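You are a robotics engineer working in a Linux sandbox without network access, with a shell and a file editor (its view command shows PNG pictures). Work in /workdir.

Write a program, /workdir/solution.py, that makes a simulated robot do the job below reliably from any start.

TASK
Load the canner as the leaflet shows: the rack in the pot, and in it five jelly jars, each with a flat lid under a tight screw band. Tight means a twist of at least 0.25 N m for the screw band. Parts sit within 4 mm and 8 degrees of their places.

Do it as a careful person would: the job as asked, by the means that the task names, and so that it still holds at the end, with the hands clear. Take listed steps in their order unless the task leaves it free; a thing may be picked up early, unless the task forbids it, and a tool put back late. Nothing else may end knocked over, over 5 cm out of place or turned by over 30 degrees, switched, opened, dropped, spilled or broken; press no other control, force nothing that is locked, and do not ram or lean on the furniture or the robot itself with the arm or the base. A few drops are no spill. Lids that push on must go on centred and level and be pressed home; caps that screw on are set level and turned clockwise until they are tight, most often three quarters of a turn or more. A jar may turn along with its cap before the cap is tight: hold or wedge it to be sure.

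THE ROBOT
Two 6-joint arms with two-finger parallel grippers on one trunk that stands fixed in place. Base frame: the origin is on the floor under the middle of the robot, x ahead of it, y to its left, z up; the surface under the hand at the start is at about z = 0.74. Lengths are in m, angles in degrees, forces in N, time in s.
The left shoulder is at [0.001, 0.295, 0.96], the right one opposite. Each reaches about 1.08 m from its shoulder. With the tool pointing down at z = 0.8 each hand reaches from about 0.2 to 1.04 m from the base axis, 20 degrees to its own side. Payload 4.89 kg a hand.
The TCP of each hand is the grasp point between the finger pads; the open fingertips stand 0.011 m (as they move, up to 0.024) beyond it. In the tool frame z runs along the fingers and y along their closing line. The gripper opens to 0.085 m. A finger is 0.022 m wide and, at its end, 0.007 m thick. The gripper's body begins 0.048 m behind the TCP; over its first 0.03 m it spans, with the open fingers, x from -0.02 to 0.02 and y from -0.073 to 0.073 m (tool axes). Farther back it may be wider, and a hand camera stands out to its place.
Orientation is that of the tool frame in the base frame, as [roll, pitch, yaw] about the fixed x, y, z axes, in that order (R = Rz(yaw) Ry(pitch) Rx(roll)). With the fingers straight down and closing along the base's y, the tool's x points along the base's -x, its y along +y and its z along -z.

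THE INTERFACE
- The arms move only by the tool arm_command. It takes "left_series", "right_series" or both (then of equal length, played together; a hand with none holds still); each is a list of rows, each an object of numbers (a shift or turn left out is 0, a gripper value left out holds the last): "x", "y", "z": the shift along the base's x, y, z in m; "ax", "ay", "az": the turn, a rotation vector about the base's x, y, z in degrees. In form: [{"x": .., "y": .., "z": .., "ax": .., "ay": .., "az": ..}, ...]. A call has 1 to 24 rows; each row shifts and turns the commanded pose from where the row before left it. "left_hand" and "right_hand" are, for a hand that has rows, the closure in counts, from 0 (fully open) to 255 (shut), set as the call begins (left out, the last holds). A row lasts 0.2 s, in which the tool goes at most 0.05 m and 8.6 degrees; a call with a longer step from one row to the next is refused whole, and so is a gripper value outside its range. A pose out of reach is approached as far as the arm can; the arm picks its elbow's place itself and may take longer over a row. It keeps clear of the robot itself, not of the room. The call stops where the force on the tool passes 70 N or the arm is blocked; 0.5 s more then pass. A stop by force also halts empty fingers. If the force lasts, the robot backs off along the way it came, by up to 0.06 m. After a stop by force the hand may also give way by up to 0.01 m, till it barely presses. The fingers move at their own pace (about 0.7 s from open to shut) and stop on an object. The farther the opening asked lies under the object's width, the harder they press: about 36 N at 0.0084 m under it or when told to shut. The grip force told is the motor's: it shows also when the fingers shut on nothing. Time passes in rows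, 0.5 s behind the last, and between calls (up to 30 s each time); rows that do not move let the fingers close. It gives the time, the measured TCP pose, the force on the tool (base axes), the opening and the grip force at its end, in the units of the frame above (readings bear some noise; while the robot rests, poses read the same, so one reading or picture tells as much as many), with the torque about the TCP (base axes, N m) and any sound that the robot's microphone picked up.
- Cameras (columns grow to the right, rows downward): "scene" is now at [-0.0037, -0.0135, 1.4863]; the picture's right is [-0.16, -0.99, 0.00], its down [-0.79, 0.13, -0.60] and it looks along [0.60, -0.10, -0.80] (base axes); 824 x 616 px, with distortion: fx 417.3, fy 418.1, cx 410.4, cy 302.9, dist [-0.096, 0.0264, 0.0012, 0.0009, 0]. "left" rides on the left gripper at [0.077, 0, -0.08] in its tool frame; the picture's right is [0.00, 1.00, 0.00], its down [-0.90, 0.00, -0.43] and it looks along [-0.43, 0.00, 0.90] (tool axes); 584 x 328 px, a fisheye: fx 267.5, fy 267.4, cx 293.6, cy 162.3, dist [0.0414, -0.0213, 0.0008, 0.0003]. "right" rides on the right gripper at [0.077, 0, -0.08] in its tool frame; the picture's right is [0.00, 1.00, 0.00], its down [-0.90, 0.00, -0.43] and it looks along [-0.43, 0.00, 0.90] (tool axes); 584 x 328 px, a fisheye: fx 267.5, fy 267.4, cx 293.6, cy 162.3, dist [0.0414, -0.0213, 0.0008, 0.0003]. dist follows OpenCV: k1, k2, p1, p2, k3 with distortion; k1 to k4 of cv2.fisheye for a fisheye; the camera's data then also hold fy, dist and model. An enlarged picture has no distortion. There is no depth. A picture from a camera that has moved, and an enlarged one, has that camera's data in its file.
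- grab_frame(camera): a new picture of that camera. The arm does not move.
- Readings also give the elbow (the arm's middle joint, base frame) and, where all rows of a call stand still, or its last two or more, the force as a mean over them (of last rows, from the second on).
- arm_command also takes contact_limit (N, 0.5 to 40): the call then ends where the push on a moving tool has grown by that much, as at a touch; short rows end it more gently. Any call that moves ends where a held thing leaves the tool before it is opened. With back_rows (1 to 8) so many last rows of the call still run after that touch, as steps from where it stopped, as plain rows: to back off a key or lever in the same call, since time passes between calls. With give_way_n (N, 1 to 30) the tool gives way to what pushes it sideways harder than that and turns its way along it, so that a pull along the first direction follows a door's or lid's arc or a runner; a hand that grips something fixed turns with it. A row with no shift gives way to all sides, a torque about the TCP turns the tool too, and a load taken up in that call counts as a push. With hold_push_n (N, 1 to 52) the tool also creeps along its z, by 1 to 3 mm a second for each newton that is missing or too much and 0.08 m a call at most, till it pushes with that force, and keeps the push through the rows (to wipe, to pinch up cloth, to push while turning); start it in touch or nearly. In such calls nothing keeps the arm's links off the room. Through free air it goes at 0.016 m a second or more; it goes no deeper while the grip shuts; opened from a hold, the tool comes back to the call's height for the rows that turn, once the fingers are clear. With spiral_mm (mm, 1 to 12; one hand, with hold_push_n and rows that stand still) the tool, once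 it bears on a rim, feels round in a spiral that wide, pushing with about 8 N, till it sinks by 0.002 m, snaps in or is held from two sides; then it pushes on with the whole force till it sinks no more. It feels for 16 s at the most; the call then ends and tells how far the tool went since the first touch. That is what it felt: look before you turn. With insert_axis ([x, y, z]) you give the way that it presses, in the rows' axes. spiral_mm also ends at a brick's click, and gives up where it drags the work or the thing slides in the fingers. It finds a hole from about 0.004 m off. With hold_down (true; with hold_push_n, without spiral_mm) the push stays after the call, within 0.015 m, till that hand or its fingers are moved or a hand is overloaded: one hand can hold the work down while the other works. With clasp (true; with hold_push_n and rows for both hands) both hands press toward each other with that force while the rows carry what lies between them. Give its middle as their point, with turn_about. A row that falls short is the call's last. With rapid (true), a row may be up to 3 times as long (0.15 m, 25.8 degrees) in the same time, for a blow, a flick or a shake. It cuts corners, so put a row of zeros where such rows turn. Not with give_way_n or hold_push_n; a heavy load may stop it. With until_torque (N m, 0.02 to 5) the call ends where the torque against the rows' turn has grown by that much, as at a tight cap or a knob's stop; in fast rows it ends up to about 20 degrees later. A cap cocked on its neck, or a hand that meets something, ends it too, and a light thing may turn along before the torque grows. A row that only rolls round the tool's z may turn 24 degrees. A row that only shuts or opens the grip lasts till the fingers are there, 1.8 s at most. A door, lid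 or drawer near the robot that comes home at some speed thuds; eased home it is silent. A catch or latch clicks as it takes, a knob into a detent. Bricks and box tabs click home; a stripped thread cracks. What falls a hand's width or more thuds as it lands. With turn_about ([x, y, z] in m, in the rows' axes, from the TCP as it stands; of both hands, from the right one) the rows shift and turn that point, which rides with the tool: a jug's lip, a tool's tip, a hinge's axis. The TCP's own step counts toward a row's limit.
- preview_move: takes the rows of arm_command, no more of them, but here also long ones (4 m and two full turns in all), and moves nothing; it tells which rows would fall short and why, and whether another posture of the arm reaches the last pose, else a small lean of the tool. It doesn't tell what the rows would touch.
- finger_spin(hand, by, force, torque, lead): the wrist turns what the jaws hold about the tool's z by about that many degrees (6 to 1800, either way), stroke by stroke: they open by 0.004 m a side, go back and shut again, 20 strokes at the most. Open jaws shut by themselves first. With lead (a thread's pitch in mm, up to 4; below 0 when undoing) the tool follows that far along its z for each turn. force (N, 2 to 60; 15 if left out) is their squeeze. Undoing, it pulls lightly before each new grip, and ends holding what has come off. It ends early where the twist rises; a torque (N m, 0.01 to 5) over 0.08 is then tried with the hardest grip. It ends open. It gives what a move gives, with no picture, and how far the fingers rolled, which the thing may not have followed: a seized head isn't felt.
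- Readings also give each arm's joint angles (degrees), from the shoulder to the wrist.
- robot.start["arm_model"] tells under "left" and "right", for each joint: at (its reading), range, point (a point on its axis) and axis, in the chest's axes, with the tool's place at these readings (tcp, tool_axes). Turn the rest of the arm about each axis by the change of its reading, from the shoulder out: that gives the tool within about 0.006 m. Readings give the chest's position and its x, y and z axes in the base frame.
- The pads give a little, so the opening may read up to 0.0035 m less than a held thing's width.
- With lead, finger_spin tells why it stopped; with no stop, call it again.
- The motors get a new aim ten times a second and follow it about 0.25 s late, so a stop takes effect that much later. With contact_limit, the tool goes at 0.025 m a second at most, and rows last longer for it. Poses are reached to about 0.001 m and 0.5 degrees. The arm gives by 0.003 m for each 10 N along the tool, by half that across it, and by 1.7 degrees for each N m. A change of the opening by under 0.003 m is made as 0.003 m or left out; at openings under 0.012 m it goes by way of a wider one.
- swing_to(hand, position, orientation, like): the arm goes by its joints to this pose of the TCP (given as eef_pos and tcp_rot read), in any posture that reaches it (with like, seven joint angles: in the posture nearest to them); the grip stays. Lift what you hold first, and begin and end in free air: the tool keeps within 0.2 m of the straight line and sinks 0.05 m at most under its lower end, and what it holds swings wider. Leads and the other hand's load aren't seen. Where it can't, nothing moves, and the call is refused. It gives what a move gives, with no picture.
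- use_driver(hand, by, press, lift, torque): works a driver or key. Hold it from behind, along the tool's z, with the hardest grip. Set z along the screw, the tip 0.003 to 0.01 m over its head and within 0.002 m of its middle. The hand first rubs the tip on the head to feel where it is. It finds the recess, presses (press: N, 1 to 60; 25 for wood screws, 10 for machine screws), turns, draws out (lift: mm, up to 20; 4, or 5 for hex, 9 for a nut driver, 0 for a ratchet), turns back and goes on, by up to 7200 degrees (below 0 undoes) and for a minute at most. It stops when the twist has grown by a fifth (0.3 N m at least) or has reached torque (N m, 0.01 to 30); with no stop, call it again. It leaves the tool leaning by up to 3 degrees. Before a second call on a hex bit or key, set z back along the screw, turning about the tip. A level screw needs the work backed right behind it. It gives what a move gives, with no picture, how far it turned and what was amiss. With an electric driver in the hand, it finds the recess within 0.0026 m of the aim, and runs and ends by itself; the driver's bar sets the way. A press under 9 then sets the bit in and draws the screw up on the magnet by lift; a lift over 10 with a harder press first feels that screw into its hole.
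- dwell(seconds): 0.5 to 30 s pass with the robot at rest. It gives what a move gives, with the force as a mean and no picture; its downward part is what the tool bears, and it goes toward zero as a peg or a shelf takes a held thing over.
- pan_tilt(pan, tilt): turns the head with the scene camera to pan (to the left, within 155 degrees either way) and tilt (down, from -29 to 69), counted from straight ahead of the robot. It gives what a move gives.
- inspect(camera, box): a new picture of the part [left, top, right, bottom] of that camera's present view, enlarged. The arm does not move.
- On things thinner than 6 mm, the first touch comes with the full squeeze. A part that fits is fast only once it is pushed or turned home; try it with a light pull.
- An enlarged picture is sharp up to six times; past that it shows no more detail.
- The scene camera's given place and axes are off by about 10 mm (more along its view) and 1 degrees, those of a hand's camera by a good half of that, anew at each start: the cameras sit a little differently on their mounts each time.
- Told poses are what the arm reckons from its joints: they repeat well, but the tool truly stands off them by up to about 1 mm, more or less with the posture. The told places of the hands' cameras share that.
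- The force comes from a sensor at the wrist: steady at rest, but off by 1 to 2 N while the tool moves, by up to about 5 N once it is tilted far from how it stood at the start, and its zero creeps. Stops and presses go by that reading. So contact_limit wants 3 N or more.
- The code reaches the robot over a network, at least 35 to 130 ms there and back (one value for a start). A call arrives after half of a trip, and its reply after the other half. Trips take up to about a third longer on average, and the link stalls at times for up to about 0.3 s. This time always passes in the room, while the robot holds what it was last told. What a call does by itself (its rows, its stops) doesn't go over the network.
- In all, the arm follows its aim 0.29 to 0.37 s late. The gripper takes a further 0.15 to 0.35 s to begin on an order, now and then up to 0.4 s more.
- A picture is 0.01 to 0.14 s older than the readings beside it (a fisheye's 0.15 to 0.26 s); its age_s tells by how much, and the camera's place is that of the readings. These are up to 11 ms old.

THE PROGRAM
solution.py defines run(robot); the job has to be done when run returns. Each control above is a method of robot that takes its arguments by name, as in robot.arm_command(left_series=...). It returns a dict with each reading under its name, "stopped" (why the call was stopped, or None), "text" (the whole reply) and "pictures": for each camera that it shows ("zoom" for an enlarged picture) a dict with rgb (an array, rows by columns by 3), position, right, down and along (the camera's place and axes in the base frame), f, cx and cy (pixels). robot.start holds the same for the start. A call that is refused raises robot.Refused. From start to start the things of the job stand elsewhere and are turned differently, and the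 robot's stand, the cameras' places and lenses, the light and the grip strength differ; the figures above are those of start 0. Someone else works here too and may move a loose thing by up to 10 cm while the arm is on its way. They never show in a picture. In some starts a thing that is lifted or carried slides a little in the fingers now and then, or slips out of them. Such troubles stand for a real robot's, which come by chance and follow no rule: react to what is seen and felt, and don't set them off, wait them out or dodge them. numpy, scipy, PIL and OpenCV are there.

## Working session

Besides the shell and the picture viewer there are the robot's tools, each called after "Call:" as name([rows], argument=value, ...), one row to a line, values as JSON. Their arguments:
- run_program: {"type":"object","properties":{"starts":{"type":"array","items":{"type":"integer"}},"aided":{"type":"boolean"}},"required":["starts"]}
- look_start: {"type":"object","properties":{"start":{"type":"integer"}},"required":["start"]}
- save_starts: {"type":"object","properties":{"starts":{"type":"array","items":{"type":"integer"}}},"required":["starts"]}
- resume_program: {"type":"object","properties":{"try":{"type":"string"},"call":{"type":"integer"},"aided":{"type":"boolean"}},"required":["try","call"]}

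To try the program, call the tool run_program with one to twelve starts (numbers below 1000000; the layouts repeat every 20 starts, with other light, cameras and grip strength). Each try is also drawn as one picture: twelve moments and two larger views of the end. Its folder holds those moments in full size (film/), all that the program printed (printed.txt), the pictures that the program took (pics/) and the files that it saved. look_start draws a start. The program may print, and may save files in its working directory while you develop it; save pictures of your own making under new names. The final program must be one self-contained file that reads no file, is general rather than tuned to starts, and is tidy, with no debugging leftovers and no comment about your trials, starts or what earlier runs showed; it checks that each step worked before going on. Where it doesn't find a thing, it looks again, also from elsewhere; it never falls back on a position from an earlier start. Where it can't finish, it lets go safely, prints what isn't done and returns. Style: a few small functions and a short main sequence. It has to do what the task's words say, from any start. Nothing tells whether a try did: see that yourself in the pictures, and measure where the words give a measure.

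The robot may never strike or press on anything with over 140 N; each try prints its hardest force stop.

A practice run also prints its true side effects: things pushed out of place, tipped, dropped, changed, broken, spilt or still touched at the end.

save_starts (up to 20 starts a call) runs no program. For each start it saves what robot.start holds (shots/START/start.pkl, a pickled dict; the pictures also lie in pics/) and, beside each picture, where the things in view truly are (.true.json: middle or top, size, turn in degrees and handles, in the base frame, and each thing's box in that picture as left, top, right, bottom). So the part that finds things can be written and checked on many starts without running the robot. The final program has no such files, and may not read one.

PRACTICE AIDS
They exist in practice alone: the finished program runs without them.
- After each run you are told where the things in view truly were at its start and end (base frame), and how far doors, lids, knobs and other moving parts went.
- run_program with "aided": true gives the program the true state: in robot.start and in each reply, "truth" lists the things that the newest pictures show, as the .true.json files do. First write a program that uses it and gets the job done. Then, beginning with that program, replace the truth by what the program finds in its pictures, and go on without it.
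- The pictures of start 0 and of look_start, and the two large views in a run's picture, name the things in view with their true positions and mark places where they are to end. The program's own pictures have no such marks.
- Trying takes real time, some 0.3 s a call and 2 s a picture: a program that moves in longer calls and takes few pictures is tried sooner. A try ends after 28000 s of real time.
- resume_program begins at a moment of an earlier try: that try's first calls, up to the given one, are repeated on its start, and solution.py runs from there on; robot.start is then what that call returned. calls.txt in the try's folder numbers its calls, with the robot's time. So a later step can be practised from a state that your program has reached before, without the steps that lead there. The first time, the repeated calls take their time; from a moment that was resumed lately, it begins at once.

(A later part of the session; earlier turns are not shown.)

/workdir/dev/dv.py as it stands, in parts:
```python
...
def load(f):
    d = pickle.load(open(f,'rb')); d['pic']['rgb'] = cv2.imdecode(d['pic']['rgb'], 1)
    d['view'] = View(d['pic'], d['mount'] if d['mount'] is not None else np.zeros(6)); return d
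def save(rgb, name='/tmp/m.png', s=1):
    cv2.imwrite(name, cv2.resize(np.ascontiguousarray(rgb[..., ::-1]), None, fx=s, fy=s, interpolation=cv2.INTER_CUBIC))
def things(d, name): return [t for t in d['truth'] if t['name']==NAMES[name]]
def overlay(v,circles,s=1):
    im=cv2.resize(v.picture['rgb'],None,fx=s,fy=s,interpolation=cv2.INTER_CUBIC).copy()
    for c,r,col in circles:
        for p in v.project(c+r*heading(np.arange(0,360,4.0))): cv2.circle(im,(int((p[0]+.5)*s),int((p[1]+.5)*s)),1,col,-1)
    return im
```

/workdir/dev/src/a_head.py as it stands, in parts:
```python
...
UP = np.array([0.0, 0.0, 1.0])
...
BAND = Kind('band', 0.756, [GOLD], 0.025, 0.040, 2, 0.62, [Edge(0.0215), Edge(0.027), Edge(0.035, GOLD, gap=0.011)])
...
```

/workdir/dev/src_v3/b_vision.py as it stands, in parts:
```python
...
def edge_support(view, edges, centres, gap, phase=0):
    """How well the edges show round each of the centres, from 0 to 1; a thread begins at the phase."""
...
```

```bash
cd /workdir; cat dev/dv.py; cat dev/lg.sh; ls runs | tail -12; grep -nE "fit band" runs/024_start*/log.txt | awk '{print}' | cut -c1-220 | head -120
```

```text
import pickle, glob, sys, importlib.util, os
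import numpy as np, cv2
np.set_printoptions(precision=4, suppress=True, linewidth=200)
src = ''.join(open('/workdir/dev/src/'+f).read() for f in ('a_head.py','b_vision.py','c_arm.py','d_job.py'))
def NOTE(*a): pass
exec(compile(src, 'src', 'exec'))
NAMES = dict(jar='jelly jar', lid='flat lid', band='screw band', pot='canner pot', rack='jar rack')
def load(f):
    d = pickle.load(open(f,'rb')); d['pic']['rgb'] = cv2.imdecode(d['pic']['rgb'], 1)
    d['view'] = View(d['pic'], d['mount'] if d['mount'] is not None else np.zeros(6)); return d
def save(rgb, name='/tmp/m.png', s=1):
    cv2.imwrite(name, cv2.resize(np.ascontiguousarray(rgb[..., ::-1]), None, fx=s, fy=s, interpolation=cv2.INTER_CUBIC))
def things(d, name): return [t for t in d['truth'] if t['name']==NAMES[name]]
def overlay(v,circles,s=1):
    im=cv2.resize(v.picture['rgb'],None,fx=s,fy=s,interpolation=cv2.INTER_CUBIC).copy()
    for c,r,col in circles:
        for p in v.project(c+r*heading(np.arange(0,360,4.0))): cv2.circle(im,(int((p[0]+.5)*s),int((p[1]+.5)*s)),1,col,-1)
    return im
#!/bin/bash
# compact view of a press log
grep -v PIC $1/log.txt | sed -E 's/ d \[[^]]*\]//; s/stopped in row/STOP/; s/\((left|right) hand\)://; s/ \| pot [^|]*//; s/ \| lid [^|]*\|/ |/; s/,//g; s/ t0//g; s/0\.([0-9]{3,4})/.\1/g' | cut -c1-${2:-165}
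020_start0
021_start14
021_start17
021_start3
022_start0
023_start0
024_start1
024_start10
024_start15
024_start17
024_start5
024_start7
runs/024_start1/log.txt:342:     fit band  [0.6096 0.3977 0.756 ] sup 0.92 spot [2.25] err(away,side,z) [-124.4  -22.     0. ] tilt 0
runs/024_start1/log.txt:349:     fit band {'window': 0.006, 'free_height': True} [ 0.7831 -0.0886  0.9138] sup 0.94 spot [2.25] err(away,side,z) [ -30.1 -200.2  157.8] tilt 0
runs/024_start1/log.txt:369:     fit band  [0.6143 0.166  0.756 ] sup 0.88 spot [1.91] err(away,side,z) [0.3 0.1 0. ] tilt 0
runs/024_start1/log.txt:376:     fit band {'window': 0.006, 'free_height': True} [ 0.8679 -0.0583  0.916 ] sup 0.86 spot [1.91] err(away,side,z) [-1.2  0.2  0. ] tilt 0
runs/024_start1/log.txt:397:     fit band  [0.6483 0.2574 0.756 ] sup 0.85 spot [1.71] err(away,side,z) [-0.6  0.6  0. ] tilt 0
runs/024_start1/log.txt:404:     fit band {'window': 0.006, 'free_height': True} [0.8655 0.0332 0.9151] sup 0.92 spot [1.71] err(away,side,z) [-0.4  0.3  0.1] tilt 1
runs/024_start1/log.txt:425:     fit band  [0.6451 0.5185 0.756 ] sup 0.87 spot [1.64] err(away,side,z) [ 0.4 -0.3  0. ] tilt 0
runs/024_start1/log.txt:432:     fit band {'window': 0.006, 'free_height': True} [0.7779 0.058  0.9161] sup 0.93 spot [1.64] err(away,side,z) [-0.1 -0.1  0.1] tilt 1
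runs/024_start1/log.txt:453:     fit band  [0.6108 0.0182 0.756 ] sup 0.89 spot [1.53] err(away,side,z) [-0.2  0.2  0. ] tilt 0
runs/024_start1/log.txt:460:     fit band {'window': 0.006, 'free_height': True} [ 0.7271 -0.0171  0.9147] sup 0.94 spot [1.53] err(away,side,z) [ 0.1 -0.1 -0.3] tilt 0
runs/024_start10/log.txt:403:     fit band  [0.3828 0.39   0.756 ] sup 0.87 spot [1.74] err(away,side,z) [0.7 1.1 0. ] tilt 0
runs/024_start10/log.txt:410:     fit band {'window': 0.006, 'free_height': True} [0.6715 0.0932 0.9154] sup 0.94 spot [1.74] err(away,side,z) [ 0.4  1.3 -0.6] tilt 0
runs/024_start10/log.txt:431:     fit band  [0.4969 0.5799 0.756 ] sup 0.84 spot [1.94] err(away,side,z) [209.4 197.    0. ] tilt 0
runs/024_start10/log.txt:438:     fit band {'window': 0.006, 'free_height': True} [0.6444 0.181  0.9139] sup 0.92 spot [1.94] err(away,side,z) [30.9 88.9 72.9] tilt 0
runs/024_start10/log.txt:457:     fit band  [0.4469 0.298  0.756 ] sup 0.85 spot [1.49] err(away,side,z) [0.1 1.3 0. ] tilt 0
runs/024_start10/log.txt:464:     fit band {'window': 0.006, 'free_height': True} [0.5529 0.1806 0.9155] sup 0.93 spot [1.49] err(away,side,z) [ 0.4  1.  -0.5] tilt 0
runs/024_start10/log.txt:485:     fit band  [0.3866 0.1596 0.756 ] sup 0.85 spot [1.64] err(away,side,z) [-0.3  0.6  0. ] tilt 0
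runs/024_start10/log.txt:492:     fit band {'window': 0.006, 'free_height': True} [0.5237 0.0943 0.915 ] sup 0.93 spot [1.64] err(away,side,z) [ 0.8  1.3 -1. ] tilt 1
runs/024_start10/log.txt:511:     fit band  [ 0.3942 -0.0045  0.756 ] sup 0.68 spot [1.84] err(away,side,z) [-6.7  0.5  0. ] tilt 0
runs/024_start10/log.txt:518:     fit band {'window': 0.006, 'free_height': True} [0.5975 0.0344 0.9258] sup 0.68 spot [1.84] err(away,side,z) [-11.7  -1.4   9.8] tilt 0
runs/024_start15/log.txt:416:     fit band  [0.5643 0.3914 0.756 ] sup 0.92 spot [1.85] err(away,side,z) [-212.3   23.2    0. ] tilt 0
runs/024_start15/log.txt:423:     fit band {'window': 0.006, 'free_height': True} [ 0.7644 -0.2141  0.9146] sup 0.90 spot [1.85] err(away,side,z) [176.9 184.5 158.6] tilt 0
runs/024_start15/log.txt:444:     fit band  [0.5483 0.1535 0.756 ] sup 0.94 spot [1.74] err(away,side,z) [-0.8  0.2  0. ] tilt 0
runs/024_start15/log.txt:451:     fit band {'window': 0.006, 'free_height': True} [ 0.8195 -0.1395  0.9146] sup 0.86 spot [1.74] err(away,side,z) [-0.7  0.3 -0.4] tilt 0
runs/024_start15/log.txt:472:     fit band  [0.6568 0.1999 0.756 ] sup 0.97 spot [2.09] err(away,side,z) [0.6 0.7 0. ] tilt 0
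runs/024_start15/log.txt:479:     fit band {'window': 0.006, 'free_height': True} [ 0.7663 -0.0644  0.916 ] sup 0.90 spot [2.09] err(away,side,z) [0.  0.9 1. ] tilt 0
runs/024_start15/log.txt:500:     fit band  [ 0.5446 -0.013   0.756 ] sup 0.93 spot [1.97] err(away,side,z) [1.5 0.8 0. ] tilt 0
runs/024_start15/log.txt:507:     fit band {'window': 0.006, 'free_height': True} [ 0.6786 -0.0908  0.9141] sup 0.93 spot [1.97] err(away,side,z) [1.8 0.3 0.1] tilt 0
runs/024_start15/log.txt:527:     fit band  [ 0.5158 -0.1529  0.756 ] sup 0.87 spot [1.96] err(away,side,z) [0.7 0.9 0. ] tilt 0
runs/024_start15/log.txt:534:     fit band {'window': 0.006, 'free_height': True} [ 0.6758 -0.1814  0.9173] sup 0.94 spot [1.96] err(away,side,z) [0.3 0.6 0.3] tilt 0
runs/024_start17/log.txt:335:     fit band  [0.6298 0.3628 0.756 ] sup 0.85 spot [1.57] err(away,side,z) [-19.3 102.1   0. ] tilt 0
runs/024_start17/log.txt:342:     fit band {'window': 0.006, 'free_height': True} [ 0.8846 -0.0772  0.9165] sup 0.90 spot [1.57] err(away,side,z) [290.6  17.1 160.5] tilt 0
runs/024_start17/log.txt:362:     fit band  [0.6238 0.2593 0.756 ] sup 0.92 spot [2.06] err(away,side,z) [0.1 0.3 0. ] tilt 0
runs/024_start17/log.txt:369:     fit band {'window': 0.006, 'free_height': True} [0.8432 0.0034 0.9163] sup 0.88 spot [2.06] err(away,side,z) [-0.2  0.9  0.3] tilt 1
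runs/024_start17/log.txt:388:     fit band  [0.5974 0.1554 0.756 ] sup 0.71 spot [1.75] err(away,side,z) [-6.6 -0.   0. ] tilt 0
runs/024_start17/log.txt:395:     fit band {'window': 0.006, 'free_height': True} [ 0.7492 -0.0035  0.9147] sup 0.89 spot [1.75] err(away,side,z) [-0.   1.  -0.3] tilt 0
runs/024_start17/log.txt:414:     fit band  [0.6018 0.0685 0.756 ] sup 0.70 spot [1.8] err(away,side,z) [-7.5  1.4  0. ] tilt 0
runs/024_start17/log.txt:421:     fit band {'window': 0.006, 'free_height': True} [ 0.739  -0.0975  0.9201] sup 0.77 spot [1.8] err(away,side,z) [-5.3  0.8  4.1] tilt 0
runs/024_start17/log.txt:441:     fit band  [ 0.5992 -0.0208  0.756 ] sup 0.88 spot [1.43] err(away,side,z) [-0.1  0.3  0. ] tilt 0
runs/024_start17/log.txt:448:     fit band {'window': 0.006, 'free_height': True} [ 0.8186 -0.1414  0.9164] sup 0.89 spot [1.43] err(away,side,z) [-0.7 -0.1  0.4] tilt 0
runs/024_start5/log.txt:336:     fit band  [0.6086 0.5266 0.756 ] sup 0.87 spot [1.31] err(away,side,z) [-78.1 141.1   0. ] tilt 0
runs/024_start5/log.txt:343:     fit band {'window': 0.006, 'free_height': True} [0.7978 0.0114 0.915 ] sup 0.97 spot [1.31] err(away,side,z) [245.1 134.1 159. ] tilt 0
runs/024_start5/log.txt:363:     fit band  [0.544  0.2615 0.756 ] sup 0.88 spot [2.29] err(away,side,z) [-0.   0.5  0. ] tilt 0
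runs/024_start5/log.txt:370:     fit band {'window': 0.006, 'free_height': True} [0.8424 0.0914 0.9151] sup 0.94 spot [2.29] err(away,side,z) [-0.6  0.4  0.1] tilt 0
runs/024_start5/log.txt:390:     fit band  [0.5498 0.3759 0.756 ] sup 0.95 spot [1.92] err(away,side,z) [-0.7  1.   0. ] tilt 0
runs/024_start5/log.txt:397:     fit band {'window': 0.006, 'free_height': True} [0.7805 0.1591 0.9154] sup 0.89 spot [1.92] err(away,side,z) [ 0.7  1.  -0.6] tilt 0
runs/024_start5/log.txt:417:     fit band  [0.6596 0.3232 0.756 ] sup 0.94 spot [1.81] err(away,side,z) [0.8 1.2 0. ] tilt 0
runs/024_start5/log.txt:424:     fit band {'window': 0.006, 'free_height': True} [0.6973 0.1213 0.9148] sup 0.92 spot [1.81] err(away,side,z) [ 0.6  0.4 -1.2] tilt 1
runs/024_start5/log.txt:444:     fit band  [0.5378 0.1149 0.756 ] sup 0.93 spot [1.65] err(away,side,z) [0.7 0.6 0. ] tilt 0
runs/024_start5/log.txt:451:     fit band {'window': 0.006, 'free_height': True} [0.7074 0.0286 0.9168] sup 0.95 spot [1.65] err(away,side,z) [-0.6  0.4  0.8] tilt 0
runs/024_start7/log.txt:350:     fit band  [0.5758 0.5121 0.756 ] sup 0.88 spot [1.48] err(away,side,z) [-1.   0.4  0. ] tilt 0
runs/024_start7/log.txt:357:     fit band {'window': 0.006, 'free_height': True} [0.7821 0.0127 0.9154] sup 0.93 spot [1.48] err(away,side,z) [-1.4  0.9  0.4] tilt 0
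runs/024_start7/log.txt:377:     fit band  [0.6515 0.406  0.756 ] sup 0.90 spot [1.49] err(away,side,z) [ 77.3 123.2   0. ] tilt 0
runs/024_start7/log.txt:384:     fit band {'window': 0.006, 'free_height': True} [0.8372 0.0858 0.9149] sup 0.96 spot [1.49] err(away,side,z) [36.7 82.6 73.9] tilt 0
runs/024_start7/log.txt:403:     fit band  [0.5511 0.3016 0.756 ] sup 0.91 spot [1.97] err(away,side,z) [0.7 1.7 0. ] tilt 0
runs/024_start7/log.txt:410:     fit band {'window': 0.006, 'free_height': True} [0.7856 0.1616 0.9146] sup 0.92 spot [1.97] err(away,side,z) [ 1.8  1.9 -0.4] tilt 1
runs/024_start7/log.txt:430:     fit band  [0.543  0.2226 0.756 ] sup 0.86 spot [1.52] err(away,side,z) [-0.2  0.6  0. ] tilt 0
runs/024_start7/log.txt:437:     fit band {'window': 0.006, 'free_height': True} [0.697  0.135  0.9158] sup 0.96 spot [1.52] err(away,side,z) [-0.5  1.9 -0.2] tilt 0
runs/024_start7/log.txt:457:     fit band  [0.5158 0.1207 0.756 ] sup 0.88 spot [1.64] err(away,side,z) [0.1 0.7 0. ] tilt 0
runs/024_start7/log.txt:464:     fit band {'window': 0.006, 'free_height': True} [0.6954 0.044  0.9155] sup 0.96 spot [1.64] err(away,side,z) [1.1 1.7 0.5] tilt 0
```

```bash
cd /workdir; sed -n 504,530p runs/024_start10/log.txt | cut -c1-200; echo; sed -n 382,436p runs/024_start17/log.txt | cut -c1-200
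```

```text
 327 PIC left grab place/settle/STATE
   TRUE jar [0.525, 0.094, 0.793] y3 t0 | lid [0.525, 0.093, 0.833] y-86 t0 | band [0.525, 0.094, 0.833] y-107 t0 | pot [0.598, 0.117, 0.79] y180 t0 | rack [0.598, 0.117, 0.814] y-108 t0 REL -110
 328  428.1 l 11 {'hand': 46} [0.3769, -0.0031, 0.9256] d [-0.6 -0.6  0.6] [-179.9, 0.1, -103.3] F [0.4, 0.3, 1.0] T [-0.04, 0.07, 0.0] w 0.0704 0.1   
 329 PIC left grab put_five/place/approach
  # plan band 4 [ 0.395 -0.     0.756] [78.  0.] [76.  0.]
 330  429.8 l 4  [0.3951, 0.0004, 0.799] d [0.1 0.4 0. ] [179.9, -0.3, -102.3] F [0.4, -0.2, 0.8] T [0.02, 0.06, 0.0] w 0.07 0.1   
 331 PIC left insp put_five/place/approach
     fit band  [ 0.3942 -0.0045  0.756 ] sup 0.68 spot [1.84] err(away,side,z) [-6.7  0.5  0. ] tilt 0
 332  431.0 l 2 {'hand': 46} [0.3938, -0.0046, 0.7839] d [-0.4 -0.1 -0.1] [179.8, 0.2, -101.7] F [0.1, 0.6, 0.6] T [-0.12, 0.03, 0.02] w 0.07 0.2   
 333  432.8 l 5 {'contact_limit': 4} [0.3948, -0.0048, 0.7652] d [ 0.6 -0.3 -0.3] [-179.7, 0.3, -101.7] F [0.0, -0.2, 1.4] T [0.02, 0.0, 0.01] w 0.07 0.0   
 334  434.8 l 1 {'hand': 106} [0.3948, -0.0048, 0.7652] d [0. 0. 0.] [-179.7, 0.3, -101.7] F [0.1, -0.24, 1.51] T [0.03, 0.01, 0.02] w 0.0587 27.6   
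 335  436.5 l 5  [0.3944, -0.0048, 0.9254] d [-0.4  0.   0.4] [179.9, 0.1, -101.7] F [0.1, -0.3, 0.5] T [0.01, 0.01, -0.01] w 0.0587 26.9   
 336  438.4 l 6  [0.5968, 0.0394, 0.9248] d [-0.3  0.4 -0.2] [-179.8, 0.2, -103.5] F [0.0, -0.2, 0.8] T [0.01, 0.02, 0.02] w 0.0587 27.4   
 337 PIC left insp place/settle/set_down
     fit band {'window': 0.006, 'free_height': True} [0.5975 0.0344 0.9258] sup 0.68 spot [1.84] err(away,side,z) [-11.7  -1.4   9.8] tilt 0
  # in hand [ 0.7 -5.  10.5]
     fit lid  [0.5952 0.0395 0.834 ] sup 0.70 spot [1.84] err(away,side,z) [0.3 0.9 0. ] tilt 0
 338  439.9 l 3  [0.5958, 0.0448, 0.8577] d [1.3 0.3 3.2] [-179.7, 0.0, -103.4] F [-1.1, 0.6, 9.1] T [-0.08, -0.18, 0.04] w 0.0583 27.1   
 339  442.4 l 9 {'contact_limit': 14} [0.595, 0.0444, 0.8395] d [ 0.5 -0.1  5. ] [-179.4, 0.2, -103.4] F [1.0, 2.8, 18.9] T [-0.03, -0.14, 0.03] w 0.0581 25.9   
  # left [ 0.5 -0.1 -1. ]
 340  444.3 l 1 {'hand': 46} [0.595, 0.0445, 0.8399] d [0.  0.1 0.4] [-179.4, 0.1, -103.4] F [0.77, -0.06, 1.08] T [0.02, 0.11, 0.01] w 0.07 0.1   
 341  445.7 l 3  [0.593, 0.0444, 0.9166] d [-2.  -0.1 -8.4] [179.0, -0.1, -103.7] F [0.4, -0.7, 0.3] T [0.09, 0.08, -0.02] w 0.07 0.0   
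 342  446.8 l 2  [0.595, 0.0445, 0.9248] d [ 0.   0.  -0.2] [179.9, 0.2, -103.8] F [0.2, -0.5, 0.1] T [0.07, 0.03, -0.01] w 0.07 0.1   
 343 PIC left insp put_five/place/settle
     fit lid  [0.5924 0.0372 0.834 ] sup 0.92 spot [1.84] err(away,side,z) [1.  0.9 0. ] tilt 0
  # banded [0.0635]
  # trouble place there is no band on the lid

   TRUE jar [0.843, 0.003, 0.793] y-93 t0 | lid [0.843, 0.003, 0.833] y-91 t0 | band [0.843, 0.003, 0.833] y-97 t0 | pot [0.807, -0.067, 0.79] y-99 t0 | rack [0.807, -0.065, 0.814] y-99 t0 REL -4
 249  359.2 l 10 {'hand': 46} [0.5949, 0.1752, 0.9248] d [-0.1  0.2 -0.2] [-179.6, -0.3, -61.3] F [0.4, -0.4, 0.0] T [0.05, 0.06, 0.02] w 0.0696 0.0   
 250 PIC left grab put_five/place/approach
  # plan band 2 [0.595 0.16  0.756] [117.   0.] [118.   0.]
 251  360.9 l 4  [0.5954, 0.1592, 0.7987] d [ 0.4 -0.8 -0.3] [179.7, 0.3, -62.9] F [0.0, -0.3, 0.7] T [0.05, 0.0, 0.02] w 0.0696 0.1   
 252 PIC left insp put_five/place/approach
     fit band  [0.5974 0.1554 0.756 ] sup 0.71 spot [1.75] err(away,side,z) [-6.6 -0.   0. ] tilt 0
 253  362.3 l 2 {'hand': 46} [0.5972, 0.1557, 0.7849] d [-0.2  0.3  0.9] [-179.9, 0.0, -62.9] F [0.0, -0.2, 0.5] T [0.02, 0.01, 0.02] w 0.0696 0.1   
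 254  364.0 l 5 {'contact_limit': 4} [0.5976, 0.156, 0.7653] d [ 0.2  0.6 -0.2] [-179.9, 0.0, -62.9] F [-0.1, -0.6, 0.6] T [0.09, 0.0, 0.01] w 0.0696 0.1   
 255  365.5 l 1 {'hand': 106} [0.5976, 0.156, 0.7655] d [0.  0.  0.2] [-179.9, 0.0, -62.9] F [0.08, -0.48, 0.79] T [0.07, 0.05, 0.02] w 0.0588 18.1   
 256  367.2 l 5  [0.5975, 0.1552, 0.9249] d [-0.1 -0.8 -0.1] [-179.9, 0.0, -62.9] F [0.1, -0.5, -0.6] T [0.07, 0.03, -0.01] w 0.0588 18.3   
 257  369.3 l 7  [0.753, -0.0091, 0.9245] d [ 0.2 -0.  -0.5] [179.7, -0.1, -62.4] F [-0.1, -0.1, 0.1] T [0.02, -0.01, 0.0] w 0.0588 18.5   
 258 PIC left insp place/settle/set_down
     fit band {'window': 0.006, 'free_height': True} [ 0.7492 -0.0035  0.9147] sup 0.89 spot [1.75] err(away,side,z) [-0.   1.  -0.3] tilt 0
  # in hand [-3.8  5.6 -0.3]
     fit lid  [ 0.7514 -0.011   0.834 ] sup 0.82 spot [1.75] err(away,side,z) [0.3 0.5 0. ] tilt 0
 259  370.7 l 3  [0.7548, -0.0164, 0.8651] d [-0.5  0.1 -0.2] [-179.9, -0.3, -62.4] F [0.1, -0.2, 0.5] T [0.03, 0.01, 0.02] w 0.0588 17.6   
 260  373.0 l 8 {'contact_limit': 14} [0.7563, -0.0167, 0.8504] d [ 1.  -0.2  5.1] [179.9, -0.1, -62.3] F [0.0, -0.7, 7.7] T [0.13, 0.16, 0.02] w 0.0581 21.5   
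  # left [ 1.  -0.2 -0.9]
 261  374.7 l 1 {'hand': 46} [0.7562, -0.0167, 0.8505] d [-0.1  0.   0.1] [179.9, -0.1, -62.3] F [0.43, -0.72, 0.83] T [0.1, 0.05, 0.02] w 0.0703 0.0   
 262  376.1 l 3  [0.7561, -0.017, 0.9206] d [-0.1 -0.3 -4.4] [179.9, -0.1, -62.3] F [-0.2, -0.7, -0.1] T [0.1, -0.02, -0.01] w 0.0703 0.0   
 263 PIC left insp put_five/place/settle
     fit lid  [ 0.7518 -0.0093  0.834 ] sup 1.00 spot [1.75] err(away,side,z) [1.2 0.6 0. ] tilt 0
  # banded [0.9024]
  # placed [0.4 1.7 0. ]
 264 PIC left grab place/settle/STATE
   TRUE jar [0.753, -0.01, 0.793] y-174 t0 | lid [0.753, -0.01, 0.833] y-95 t0 | band [0.753, -0.01, 0.833] y-96 t0 | pot [0.807, -0.067, 0.79] y-99 t0 | rack [0.807, -0.065, 0.814] y-99 t0 REL 78
 265  379.0 l 10 {'hand': 46} [0.6077, 0.0875, 0.9253] d [0.2 0.  0.3] [-179.8, -0.1, -134.4] F [0.5, -0.8, 0.3] T [0.12, 0.08, -0.01] w 0.0703 0.0   
 266 PIC left grab put_five/place/approach
  # plan band 3 [0.605  0.0725 0.756 ] [44.  0.] [47.  0.]
 267  380.7 l 4  [0.6048, 0.0732, 0.7991] d [-0.2  0.7  0.1] [-179.8, 0.1, -135.5] F [0.0, -0.2, 0.9] T [0.03, 0.02, 0.01] w 0.0703 0.1   
 268 PIC left insp put_five/place/approach
     fit band  [0.6018 0.0685 0.756 ] sup 0.70 spot [1.8] err(away,side,z) [-7.5  1.4  0. ] tilt 0
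 269  381.9 l 2 {'hand': 46} [0.6017, 0.0681, 0.7838] d [-0.1 -0.4 -0.2] [179.9, -0.2, -135.5] F [0.1, -0.4, 0.6] T [0.06, 0.02, 0.0] w 0.0703 0.1   
 270  383.6 l 5 {'contact_limit': 4} [0.6014, 0.0683, 0.765] d [-0.4 -0.2 -0.5] [179.9, -0.3, -135.5] F [0.3, -0.3, 0.8] T [0.05, 0.04, 0.01] w 0.0703 0.0   
 271  384.9 l 1 {'hand': 106} [0.6014, 0.0683, 0.7651] d [0.  0.  0.1] [179.9, -0.3, -135.5] F [0.22, -0.45, 0.83] T [0.08, 0.04, 0.01] w 0.0588 18.5   
 272  386.6 l 5  [0.6016, 0.0684, 0.9249] d [ 0.2  0.1 -0.1] [180.0, -0.2, -135.5] F [-0.1, -1.0, 0.0] T [0.15, -0.01, -0.02] w 0.0588 18.8   
 273  388.5 l 6  [0.7372, -0.0993, 0.9248] d [-0.1  0.1 -0.2] [180.0, 0.1, -133.3] F [-0.4, -0.6, 0.4] T [0.08, -0.04, 0.01] w 0.0588 18.9   
 274 PIC left insp place/settle/set_down
     fit band {'window': 0.006, 'free_height': True} [ 0.739  -0.0975  0.9201] sup 0.77 spot [1.8] err(away,side,z) [-5.3  0.8  4.1] tilt 0
  # in hand [1.8 1.8 4.8]
     fit lid  [ 0.7375 -0.1007  0.834 ] sup 0.94 spot [1.8] err(away,side,z) [1.3 0.4 0. ] tilt 0
 275  389.9 l 3  [0.7357, -0.1025, 0.8607] d [-0.   0.   0.5] [-179.9, 0.2, -133.3] F [-0.1, -0.5, 0.6] T [0.08, 0.0, 0.0] w 0.0588 19.0   
 276  392.2 l 8 {'contact_limit': 14} [0.7372, -0.1023, 0.8468] d [1.5 0.2 6.6] [-179.7, 0.4, -133.3] F [1.4, 0.2, 10.2] T [0.21, -0.04, 0.01] w 0.0581 18.0   
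  # left [1.5 0.2 0.6]
 277  393.9 l 1 {'hand': 46} [0.7371, -0.1022, 0.8464] d [-0.1  0.1 -0.4] [-179.7, 0.4, -133.3] F [0.14, -0.62, 1.15] T [0.07, 0.05, 0.01] w 0.0696 0.0   
 278  395.3 l 3  [0.7361, -0.1022, 0.9191] d [-1.   0.  -5.9] [179.9, 0.1, -133.3] F [-0.1, -0.7, 0.1] T [0.08, -0.01, -0.02] w 0.0696 0.1   
 279  396.4 l 2  [0.7362, -0.1024, 0.9244] d [-0.9 -0.2 -0.6] [179.9, 0.1, -133.3] F [-0.1, -0.6, 0.1] T [0.07, 0.0, -0.01] w 0.0696 0.1   
 280 PIC left insp put_five/place/settle
     fit lid  [ 0.7369 -0.1013  0.834 ] sup 0.62 spot [1.8] err(away,side,z) [0.4 0.5 0. ] tilt 0
  # banded [0.4371]
  # placed [-0.6 -0.6  0. ]
 281 PIC left grab place/settle/STATE
   TRUE jar [0.738, -0.1, 0.793] y56 t0 | lid [0.737, -0.102, 0.833] y-98 t0 | band [0.744, -0.096, 0.836] y-95 t33 | pot [0.807, -0.067, 0.79] y-99 t0 | rack [0.807, -0.065, 0.814] y-99 t0 REL -151
 282  400.4 l 15 {'hand': 46} [0.5995, -0.0042, 0.9254] d [1.1 0.3 0.4] [179.7, 14.2, 117.5] F [0.3, -0.5, 0.3] T [0.08, 0.07, -0.03] w 0.0696 0.1   
```

```bash
cd /workdir/dev; cat > b1.py <<'E'
from dv import *
ims=[]
for f,c in [('024_start10/v0331',(0.3942,-0.0045,0.756)),('024_start10/v0337',(0.5975,0.0344,0.9258)),('024_start17/v0252',(0.5974,0.1554,0.756)),('024_start17/v0268',(0.6018,0.0685,0.756)),('024_start17/v0274',(0.739,-0.0975,0.9201)),('024_start17/v0280',(0.7369,-0.1013,0.834))]:
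    d=load('../runs/'+f+'.pkl'); v=d['view']; c=np.array(c)
    t=min(things(d,'band'),key=lambda t:np.linalg.norm(np.array(t['centre'])-c)); tc=np.array(t['centre'])+0.008*UP
    print(f,d['pic']['rgb'].shape,tc,v.origin, d['p'])
    im=overlay(v,[(c,0.0215,(255,0,0)),(c,0.027,(255,0,0)),(tc,0.0215,(0,255,0)),(tc,0.027,(0,255,0))])
    ims.append(cv2.resize(im,(560,560)))
save(np.vstack([np.hstack(ims[:3]),np.hstack(ims[3:])]))
E
python3 b1.py
```

```text
024_start10/v0331 (584, 584, 3) [0.396 0.002 0.756] [ 0.3796 -0.0789  0.8859] [0.3951, 0.0004, 0.799]
024_start10/v0337 (584, 584, 3) [0.599 0.046 0.916] [ 0.579  -0.0402  1.011 ] [0.5968, 0.0394, 0.9248]
024_start17/v0252 (584, 584, 3) [0.594 0.161 0.756] [0.635  0.0935 0.8712] [0.5954, 0.1592, 0.7987]
024_start17/v0268 (584, 584, 3) [0.608 0.073 0.756] [0.5526 0.0162 0.8719] [0.6048, 0.0732, 0.7991]
024_start17/v0274 (584, 584, 3) [ 0.743 -0.094  0.916] [ 0.6878 -0.1586  0.9978] [0.7372, -0.0993, 0.9248]
024_start17/v0280 (584, 584, 3) [ 0.744 -0.096  0.844] [ 0.687  -0.1616  0.997 ] [0.7362, -0.1024, 0.9244]
```

View /tmp/m.png

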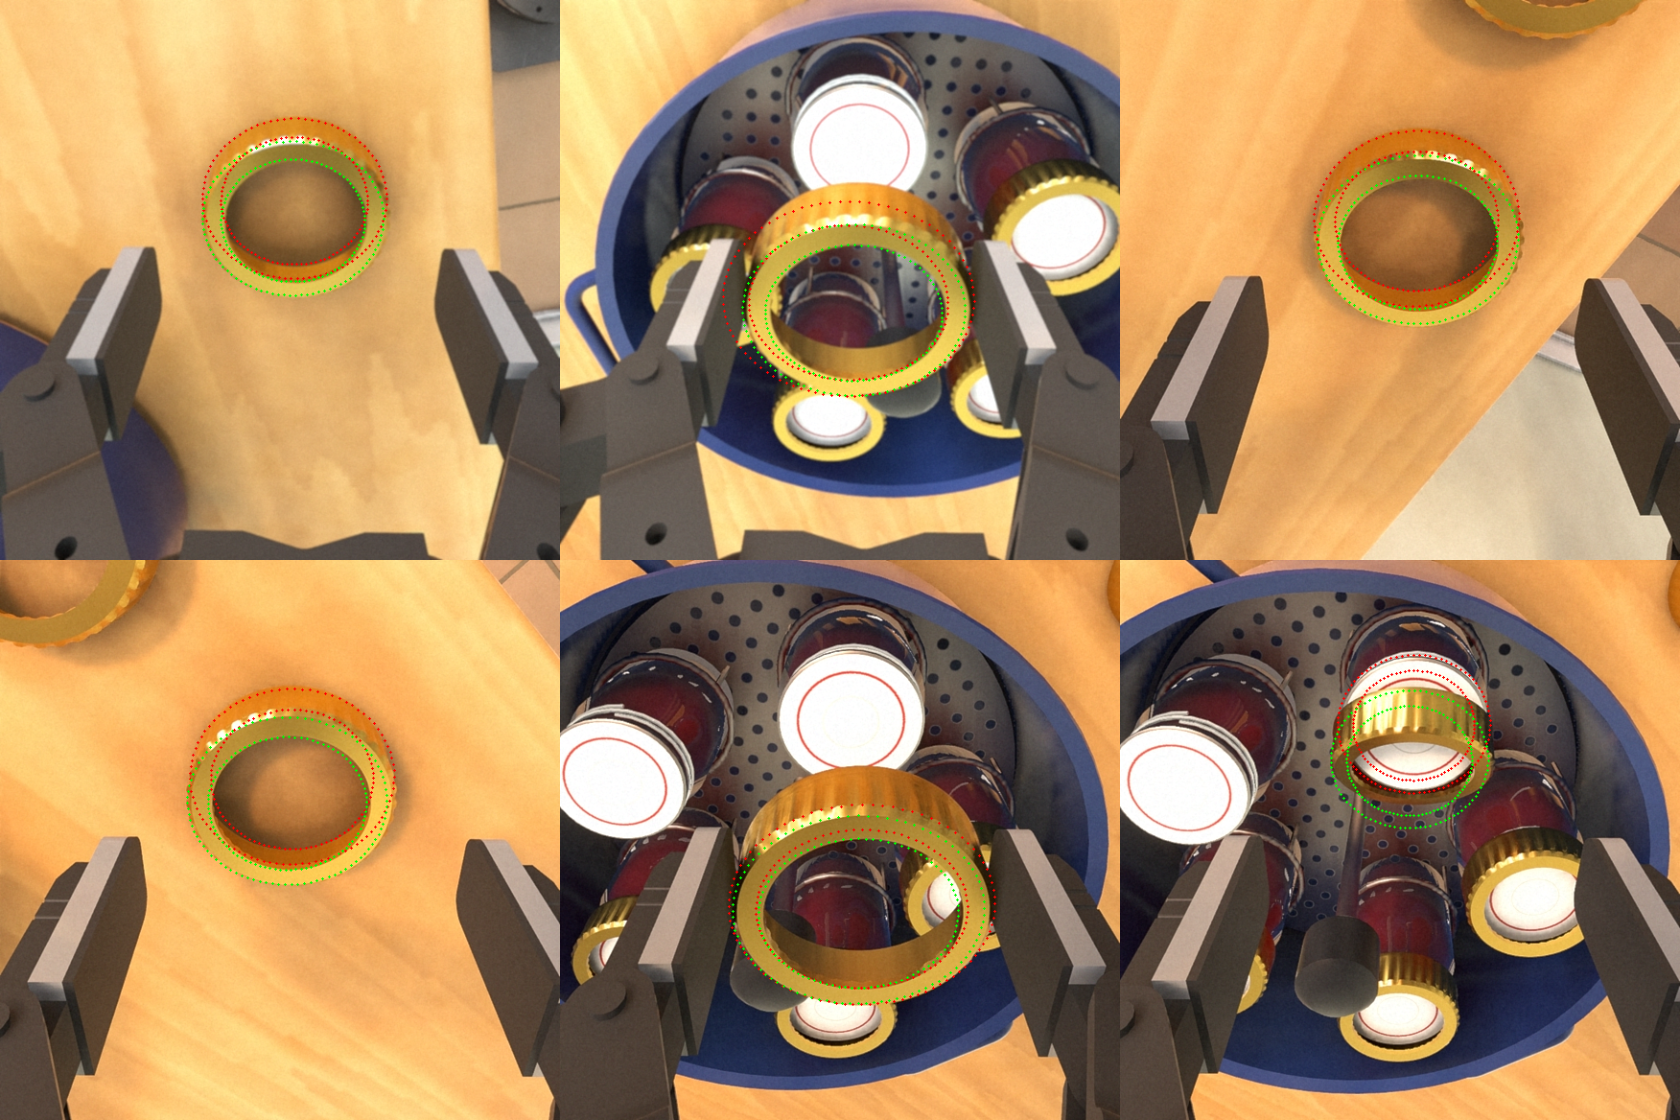

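```bash
cd /workdir/dev; cat > b2.py <<'E'
from dv import *
for f,c in [('024_start10/v0331',(0.3942,-0.0045,0.756)),('024_start10/v0337',(0.5975,0.0344,0.9258)),('024_start17/v0252',(0.5974,0.1554,0.756)),('024_start17/v0268',(0.6018,0.0685,0.756)),('024_start17/v0274',(0.739,-0.0975,0.9201))]:
    d=load('../runs/'+f+'.pkl'); v=d['view']; c=np.array(c)
    t=min(things(d,'band'),key=lambda t:np.linalg.norm(np.array(t['centre'])-c)); tc=np.array(t['centre'])+0.008*UP
    g=np.arange(-0.002,0.00201,0.0002)
    cs=tc+np.array([(i,j,0) for i in g for j in g])
    for gap in (0.0016,0.0008,0.0):
        s=edge_support(v,BAND.edges,cs,gap); 
        cs2=c+np.array([(i,j,0) for i in g for j in g]); s2=edge_support(v,BAND.edges,cs2,gap)
        print(f,gap,'true best %.2f'%s.max(),(cs[s.argmax()]-tc)*1000,[round(edge_support(v,[e],cs[s.argmax()][None],gap)[0],2) for e in BAND.edges],'wrong %.2f'%s2.max(),[round(edge_support(v,[e],cs2[s2.argmax()][None],gap)[0],2) for e in BAND.edges])
E
python3 b2.py; ls ../runs/*/v*.pkl | wc -l; nproc
```

```text
024_start10/v0331 0.0016 true best 0.85 [-1.8  0.8  0. ] [np.float32(0.9), np.float32(0.65), np.float64(1.0)] wrong 0.87 [np.float32(0.78), np.float32(0.81), np.float64(1.0)]
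024_start10/v0331 0.0008 true best 0.85 [-0.8  0.8  0. ] [np.float32(0.9), np.float32(0.63), np.float64(1.0)] wrong 0.77 [np.float32(0.62), np.float32(0.7), np.float64(1.0)]
024_start10/v0331 0.0 true best 0.83 [-0.8  0.6  0. ] [np.float32(0.86), np.float32(0.64), np.float64(1.0)] wrong 0.68 [np.float32(0.47), np.float32(0.58), np.float64(1.0)]
024_start10/v0337 0.0016 true best 0.94 [-1.8 -0.2  0. ] [np.float32(0.97), np.float32(0.86), np.float64(0.98)] wrong 0.83 [np.float32(0.79), np.float32(0.83), np.float64(0.86)]
024_start10/v0337 0.0008 true best 0.92 [-0.8  0.   0. ] [np.float32(0.94), np.float32(0.84), np.float64(0.98)] wrong 0.74 [np.float32(0.64), np.float32(0.67), np.float64(0.89)]
024_start10/v0337 0.0 true best 0.90 [-1.  0.  0.] [np.float32(0.91), np.float32(0.81), np.float64(0.97)] wrong 0.68 [np.float32(0.53), np.float32(0.61), np.float64(0.89)]
024_start17/v0252 0.0016 true best 0.88 [0.4 0.4 0. ] [np.float32(0.93), np.float32(0.7), np.float64(1.0)] wrong 0.89 [np.float32(0.83), np.float32(0.84), np.float64(1.0)]
024_start17/v0252 0.0008 true best 0.88 [-0.4  0.6  0. ] [np.float32(0.94), np.float32(0.71), np.float64(1.0)] wrong 0.78 [np.float32(0.66), np.float32(0.7), np.float64(0.99)]
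024_start17/v0252 0.0 true best 0.88 [-0.8  0.8  0. ] [np.float32(0.93), np.float32(0.71), np.float64(1.0)] wrong 0.71 [np.float32(0.54), np.float32(0.59), np.float64(0.99)]
024_start17/v0268 0.0016 true best 0.89 [-2.   0.2  0. ] [np.float32(0.94), np.float32(0.72), np.float64(1.0)] wrong 0.88 [np.float32(0.83), np.float32(0.84), np.float64(0.98)]
024_start17/v0268 0.0008 true best 0.88 [-1.2  1.   0. ] [np.float32(0.94), np.float32(0.7), np.float64(1.0)] wrong 0.79 [np.float32(0.64), np.float32(0.74), np.float64(0.97)]
024_start17/v0268 0.0 true best 0.88 [-0.8  0.6  0. ] [np.float32(0.95), np.float32(0.7), np.float64(1.0)] wrong 0.70 [np.float32(0.52), np.float32(0.61), np.float64(0.96)]
024_start17/v0274 0.0016 true best 0.95 [0.  1.8 0. ] [np.float32(0.96), np.float32(0.9), np.float64(1.0)] wrong 0.96 [np.float32(0.96), np.float32(0.93), np.float64(1.0)]
024_start17/v0274 0.0008 true best 0.94 [-0.6  0.8  0. ] [np.float32(0.96), np.float32(0.87), np.float64(0.98)] wrong 0.81 [np.float32(0.54), np.float32(0.9), np.float64(1.0)]
024_start17/v0274 0.0 true best 0.93 [-0.6  0.8  0. ] [np.float32(0.95), np.float32(0.86), np.float64(0.98)] wrong 0.77 [np.float32(0.43), np.float32(0.87), np.float64(1.0)]
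1962
2
```

```bash
cd /workdir; grep -E "^  # trouble" runs/*/log.txt | sed 's/runs\///' | cut -c1-150; echo; grep -hE "^  # in hand" runs/02[014]*/log.txt | sed 's/[][]/ /g' | awk '{ if ($4*$4+$5*$5>6 || $6*$6>6) print }' | head -40; grep -hE "^  # in hand" runs/02[014]*/log.txt | wc -l
```

```text
013_start1/log.txt:  # trouble load_rack the rack slipped out
013_start14/log.txt:  # trouble calibrate the pot is not where it was
013_start14/log.txt:  # trouble calibrate the pot is not where it was
013_start14/log.txt:  # trouble calibrate the pot is not where it was
013_start17/log.txt:  # trouble place there is no room for the hand
013_start17/log.txt:  # trouble place there is no room for the hand
013_start17/log.txt:  # trouble place there is no room for the hand
017_start14/log.txt:  # trouble place the jar is not where it was
017_start14/log.txt:  # trouble place the jar is not where it was
017_start14/log.txt:  # trouble place the jar is not where it was
017_start14/log.txt:  # trouble place the jar is not where it was
017_start17/log.txt:  # trouble load_rack the rack is not where it was
017_start17/log.txt:  # trouble load_rack the rack is not where it was
017_start17/log.txt:  # trouble load_rack the rack is not where it was
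017_start17/log.txt:  # trouble load_rack the rack is not where it was
017_start3/log.txt:  # trouble place the jar does not stay in its place
017_start3/log.txt:  # trouble place the jar does not stay in its place
017_start3/log.txt:  # trouble place the jar does not stay in its place
017_start3/log.txt:  # trouble place the jar does not stay in its place
018_start14/log.txt:  # trouble place the lid does not show clearly
018_start14/log.txt:  # trouble place the lid does not show clearly
018_start14/log.txt:  # trouble place the lid does not show clearly
018_start14/log.txt:  # trouble place the lid does not show clearly
018_start17/log.txt:  # trouble place the band does not go into its place
018_start17/log.txt:  # trouble place the band does not go into its place
018_start17/log.txt:  # trouble place the band does not go into its place
018_start17/log.txt:  # trouble place the band does not go into its place
018_start3/log.txt:  # trouble place the lid does not show clearly
018_start3/log.txt:  # trouble place the lid does not show clearly
018_start3/log.txt:  # trouble place the lid does not show clearly
018_start3/log.txt:  # trouble place the lid does not show clearly
021_start14/log.txt:  # trouble tighten a band does not take the twist
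021_start14/log.txt:  # trouble tighten_again a band does not take the twist
021_start14/log.txt:  # trouble tighten_again a band does not take the twist
021_start14/log.txt:  # trouble tighten_again a band does not take the twist
021_start14/log.txt:  # trouble tighten_again a band does not take the twist
021_start14/log.txt:  # trouble tighten a band does not take the twist
021_start14/log.txt:  # trouble tighten_again a band does not take the twist
021_start14/log.txt:  # trouble tighten_again a band does not take the twist
021_start14/log.txt:  # trouble tighten_again a band does not take the twist
021_start14/log.txt:  # trouble tighten_again a band does not take the twist
021_start14/log.txt:  # trouble tighten a band does not take the twist
021_start14/log.txt:  # trouble tighten_again a band does not take the twist
021_start14/log.txt:  # trouble tighten a band does not take the twist
021_start14/log.txt:  # trouble tighten_again a band does not take the twist
021_start14/log.txt:  # trouble tighten_again a band does not take the twist
021_start14/log.txt:  # trouble tighten_again a band does not take the twist
021_start14/log.txt:  # trouble tighten_again a band does not take the twist
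021_start14/log.txt:  # trouble tighten a band does not take the twist
021_start14/log.txt:  # trouble tighten_again a band does not take the twist
021_start14/log.txt:  # trouble tighten_again a band does not take the twist
021_start14/log.txt:  # trouble tighten_again a band does not take the twist
021_start14/log.txt:  # trouble tighten_again a band does not take the twist
021_start14/log.txt:  # trouble centre_rack the rack does not stay in the middle of the pot
021_start17/log.txt:  # trouble tighten a band does not take the twist
021_start17/log.txt:  # trouble tighten_again a band does not take the twist
021_start17/log.txt:  # trouble tighten_again a band does not take the twist
021_start17/log.txt:  # trouble tighten_again a band does not take the twist
021_start17/log.txt:  # trouble tighten_again a band does not take the twist
021_start17/log.txt:  # trouble tighten a band does not take the twist
021_start17/log.txt:  # trouble tighten_again a band does not take the twist
021_start17/log.txt:  # trouble tighten_again a band does not take the twist
021_start17/log.txt:  # trouble tighten_again a band does not take the twist
021_start17/log.txt:  # trouble tighten_again a band does not take the twist
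021_start17/log.txt:  # trouble tighten a band does not take the twist
021_start17/log.txt:  # trouble tighten a band does not take the twist
021_start17/log.txt:  # trouble tighten_again a band does not take the twist
021_start17/log.txt:  # trouble tighten_again a band does not take the twist
021_start17/log.txt:  # trouble tighten a band does not take the twist
021_start17/log.txt:  # trouble tighten_again a band does not take the twist
021_start17/log.txt:  # trouble tighten_again a band does not take the twist
021_start17/log.txt:  # trouble tighten_again a band does not take the twist
021_start17/log.txt:  # trouble tighten_again a band does not take the twist
021_start3/log.txt:  # trouble place the jar slipped out
021_start3/log.txt:  # trouble place there is no room for the hand
024_start1/log.txt:  # trouble screw_on the capped jar slipped out
024_start10/log.txt:  # trouble place there is no band on the lid
024_start10/log.txt:  # trouble place_again no band is to be seen
024_start10/log.txt:  # trouble place_again no band is to be seen
024_start10/log.txt:  # trouble place_again no band is to be seen
024_start10/log.txt:  # trouble place_again no band is to be seen
024_start15/log.txt:  # trouble screw_on the capped jar slipped out
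024_start15/log.txt:  # trouble screw_on the capped jar slipped out
024_start17/log.txt:  # trouble screw_on the lid does not show where it should be
024_start17/log.txt:  # trouble screw_on_again the lid does not show where it should be
024_start17/log.txt:  # trouble screw_on_again the lid does not show where it should be
024_start17/log.txt:  # trouble screw_on_again there is no band on the lid
024_start17/log.txt:  # trouble screw_on_again the lid does not show where it should be

  # in hand   4.1 -5.1  0.9 
  # in hand   0.7 -5.  10.5 
  # in hand  -3.8  5.6 -0.3 
  # in hand  1.8 1.8 4.8 
  # in hand  -2.3  1.7  2.1 
167
```

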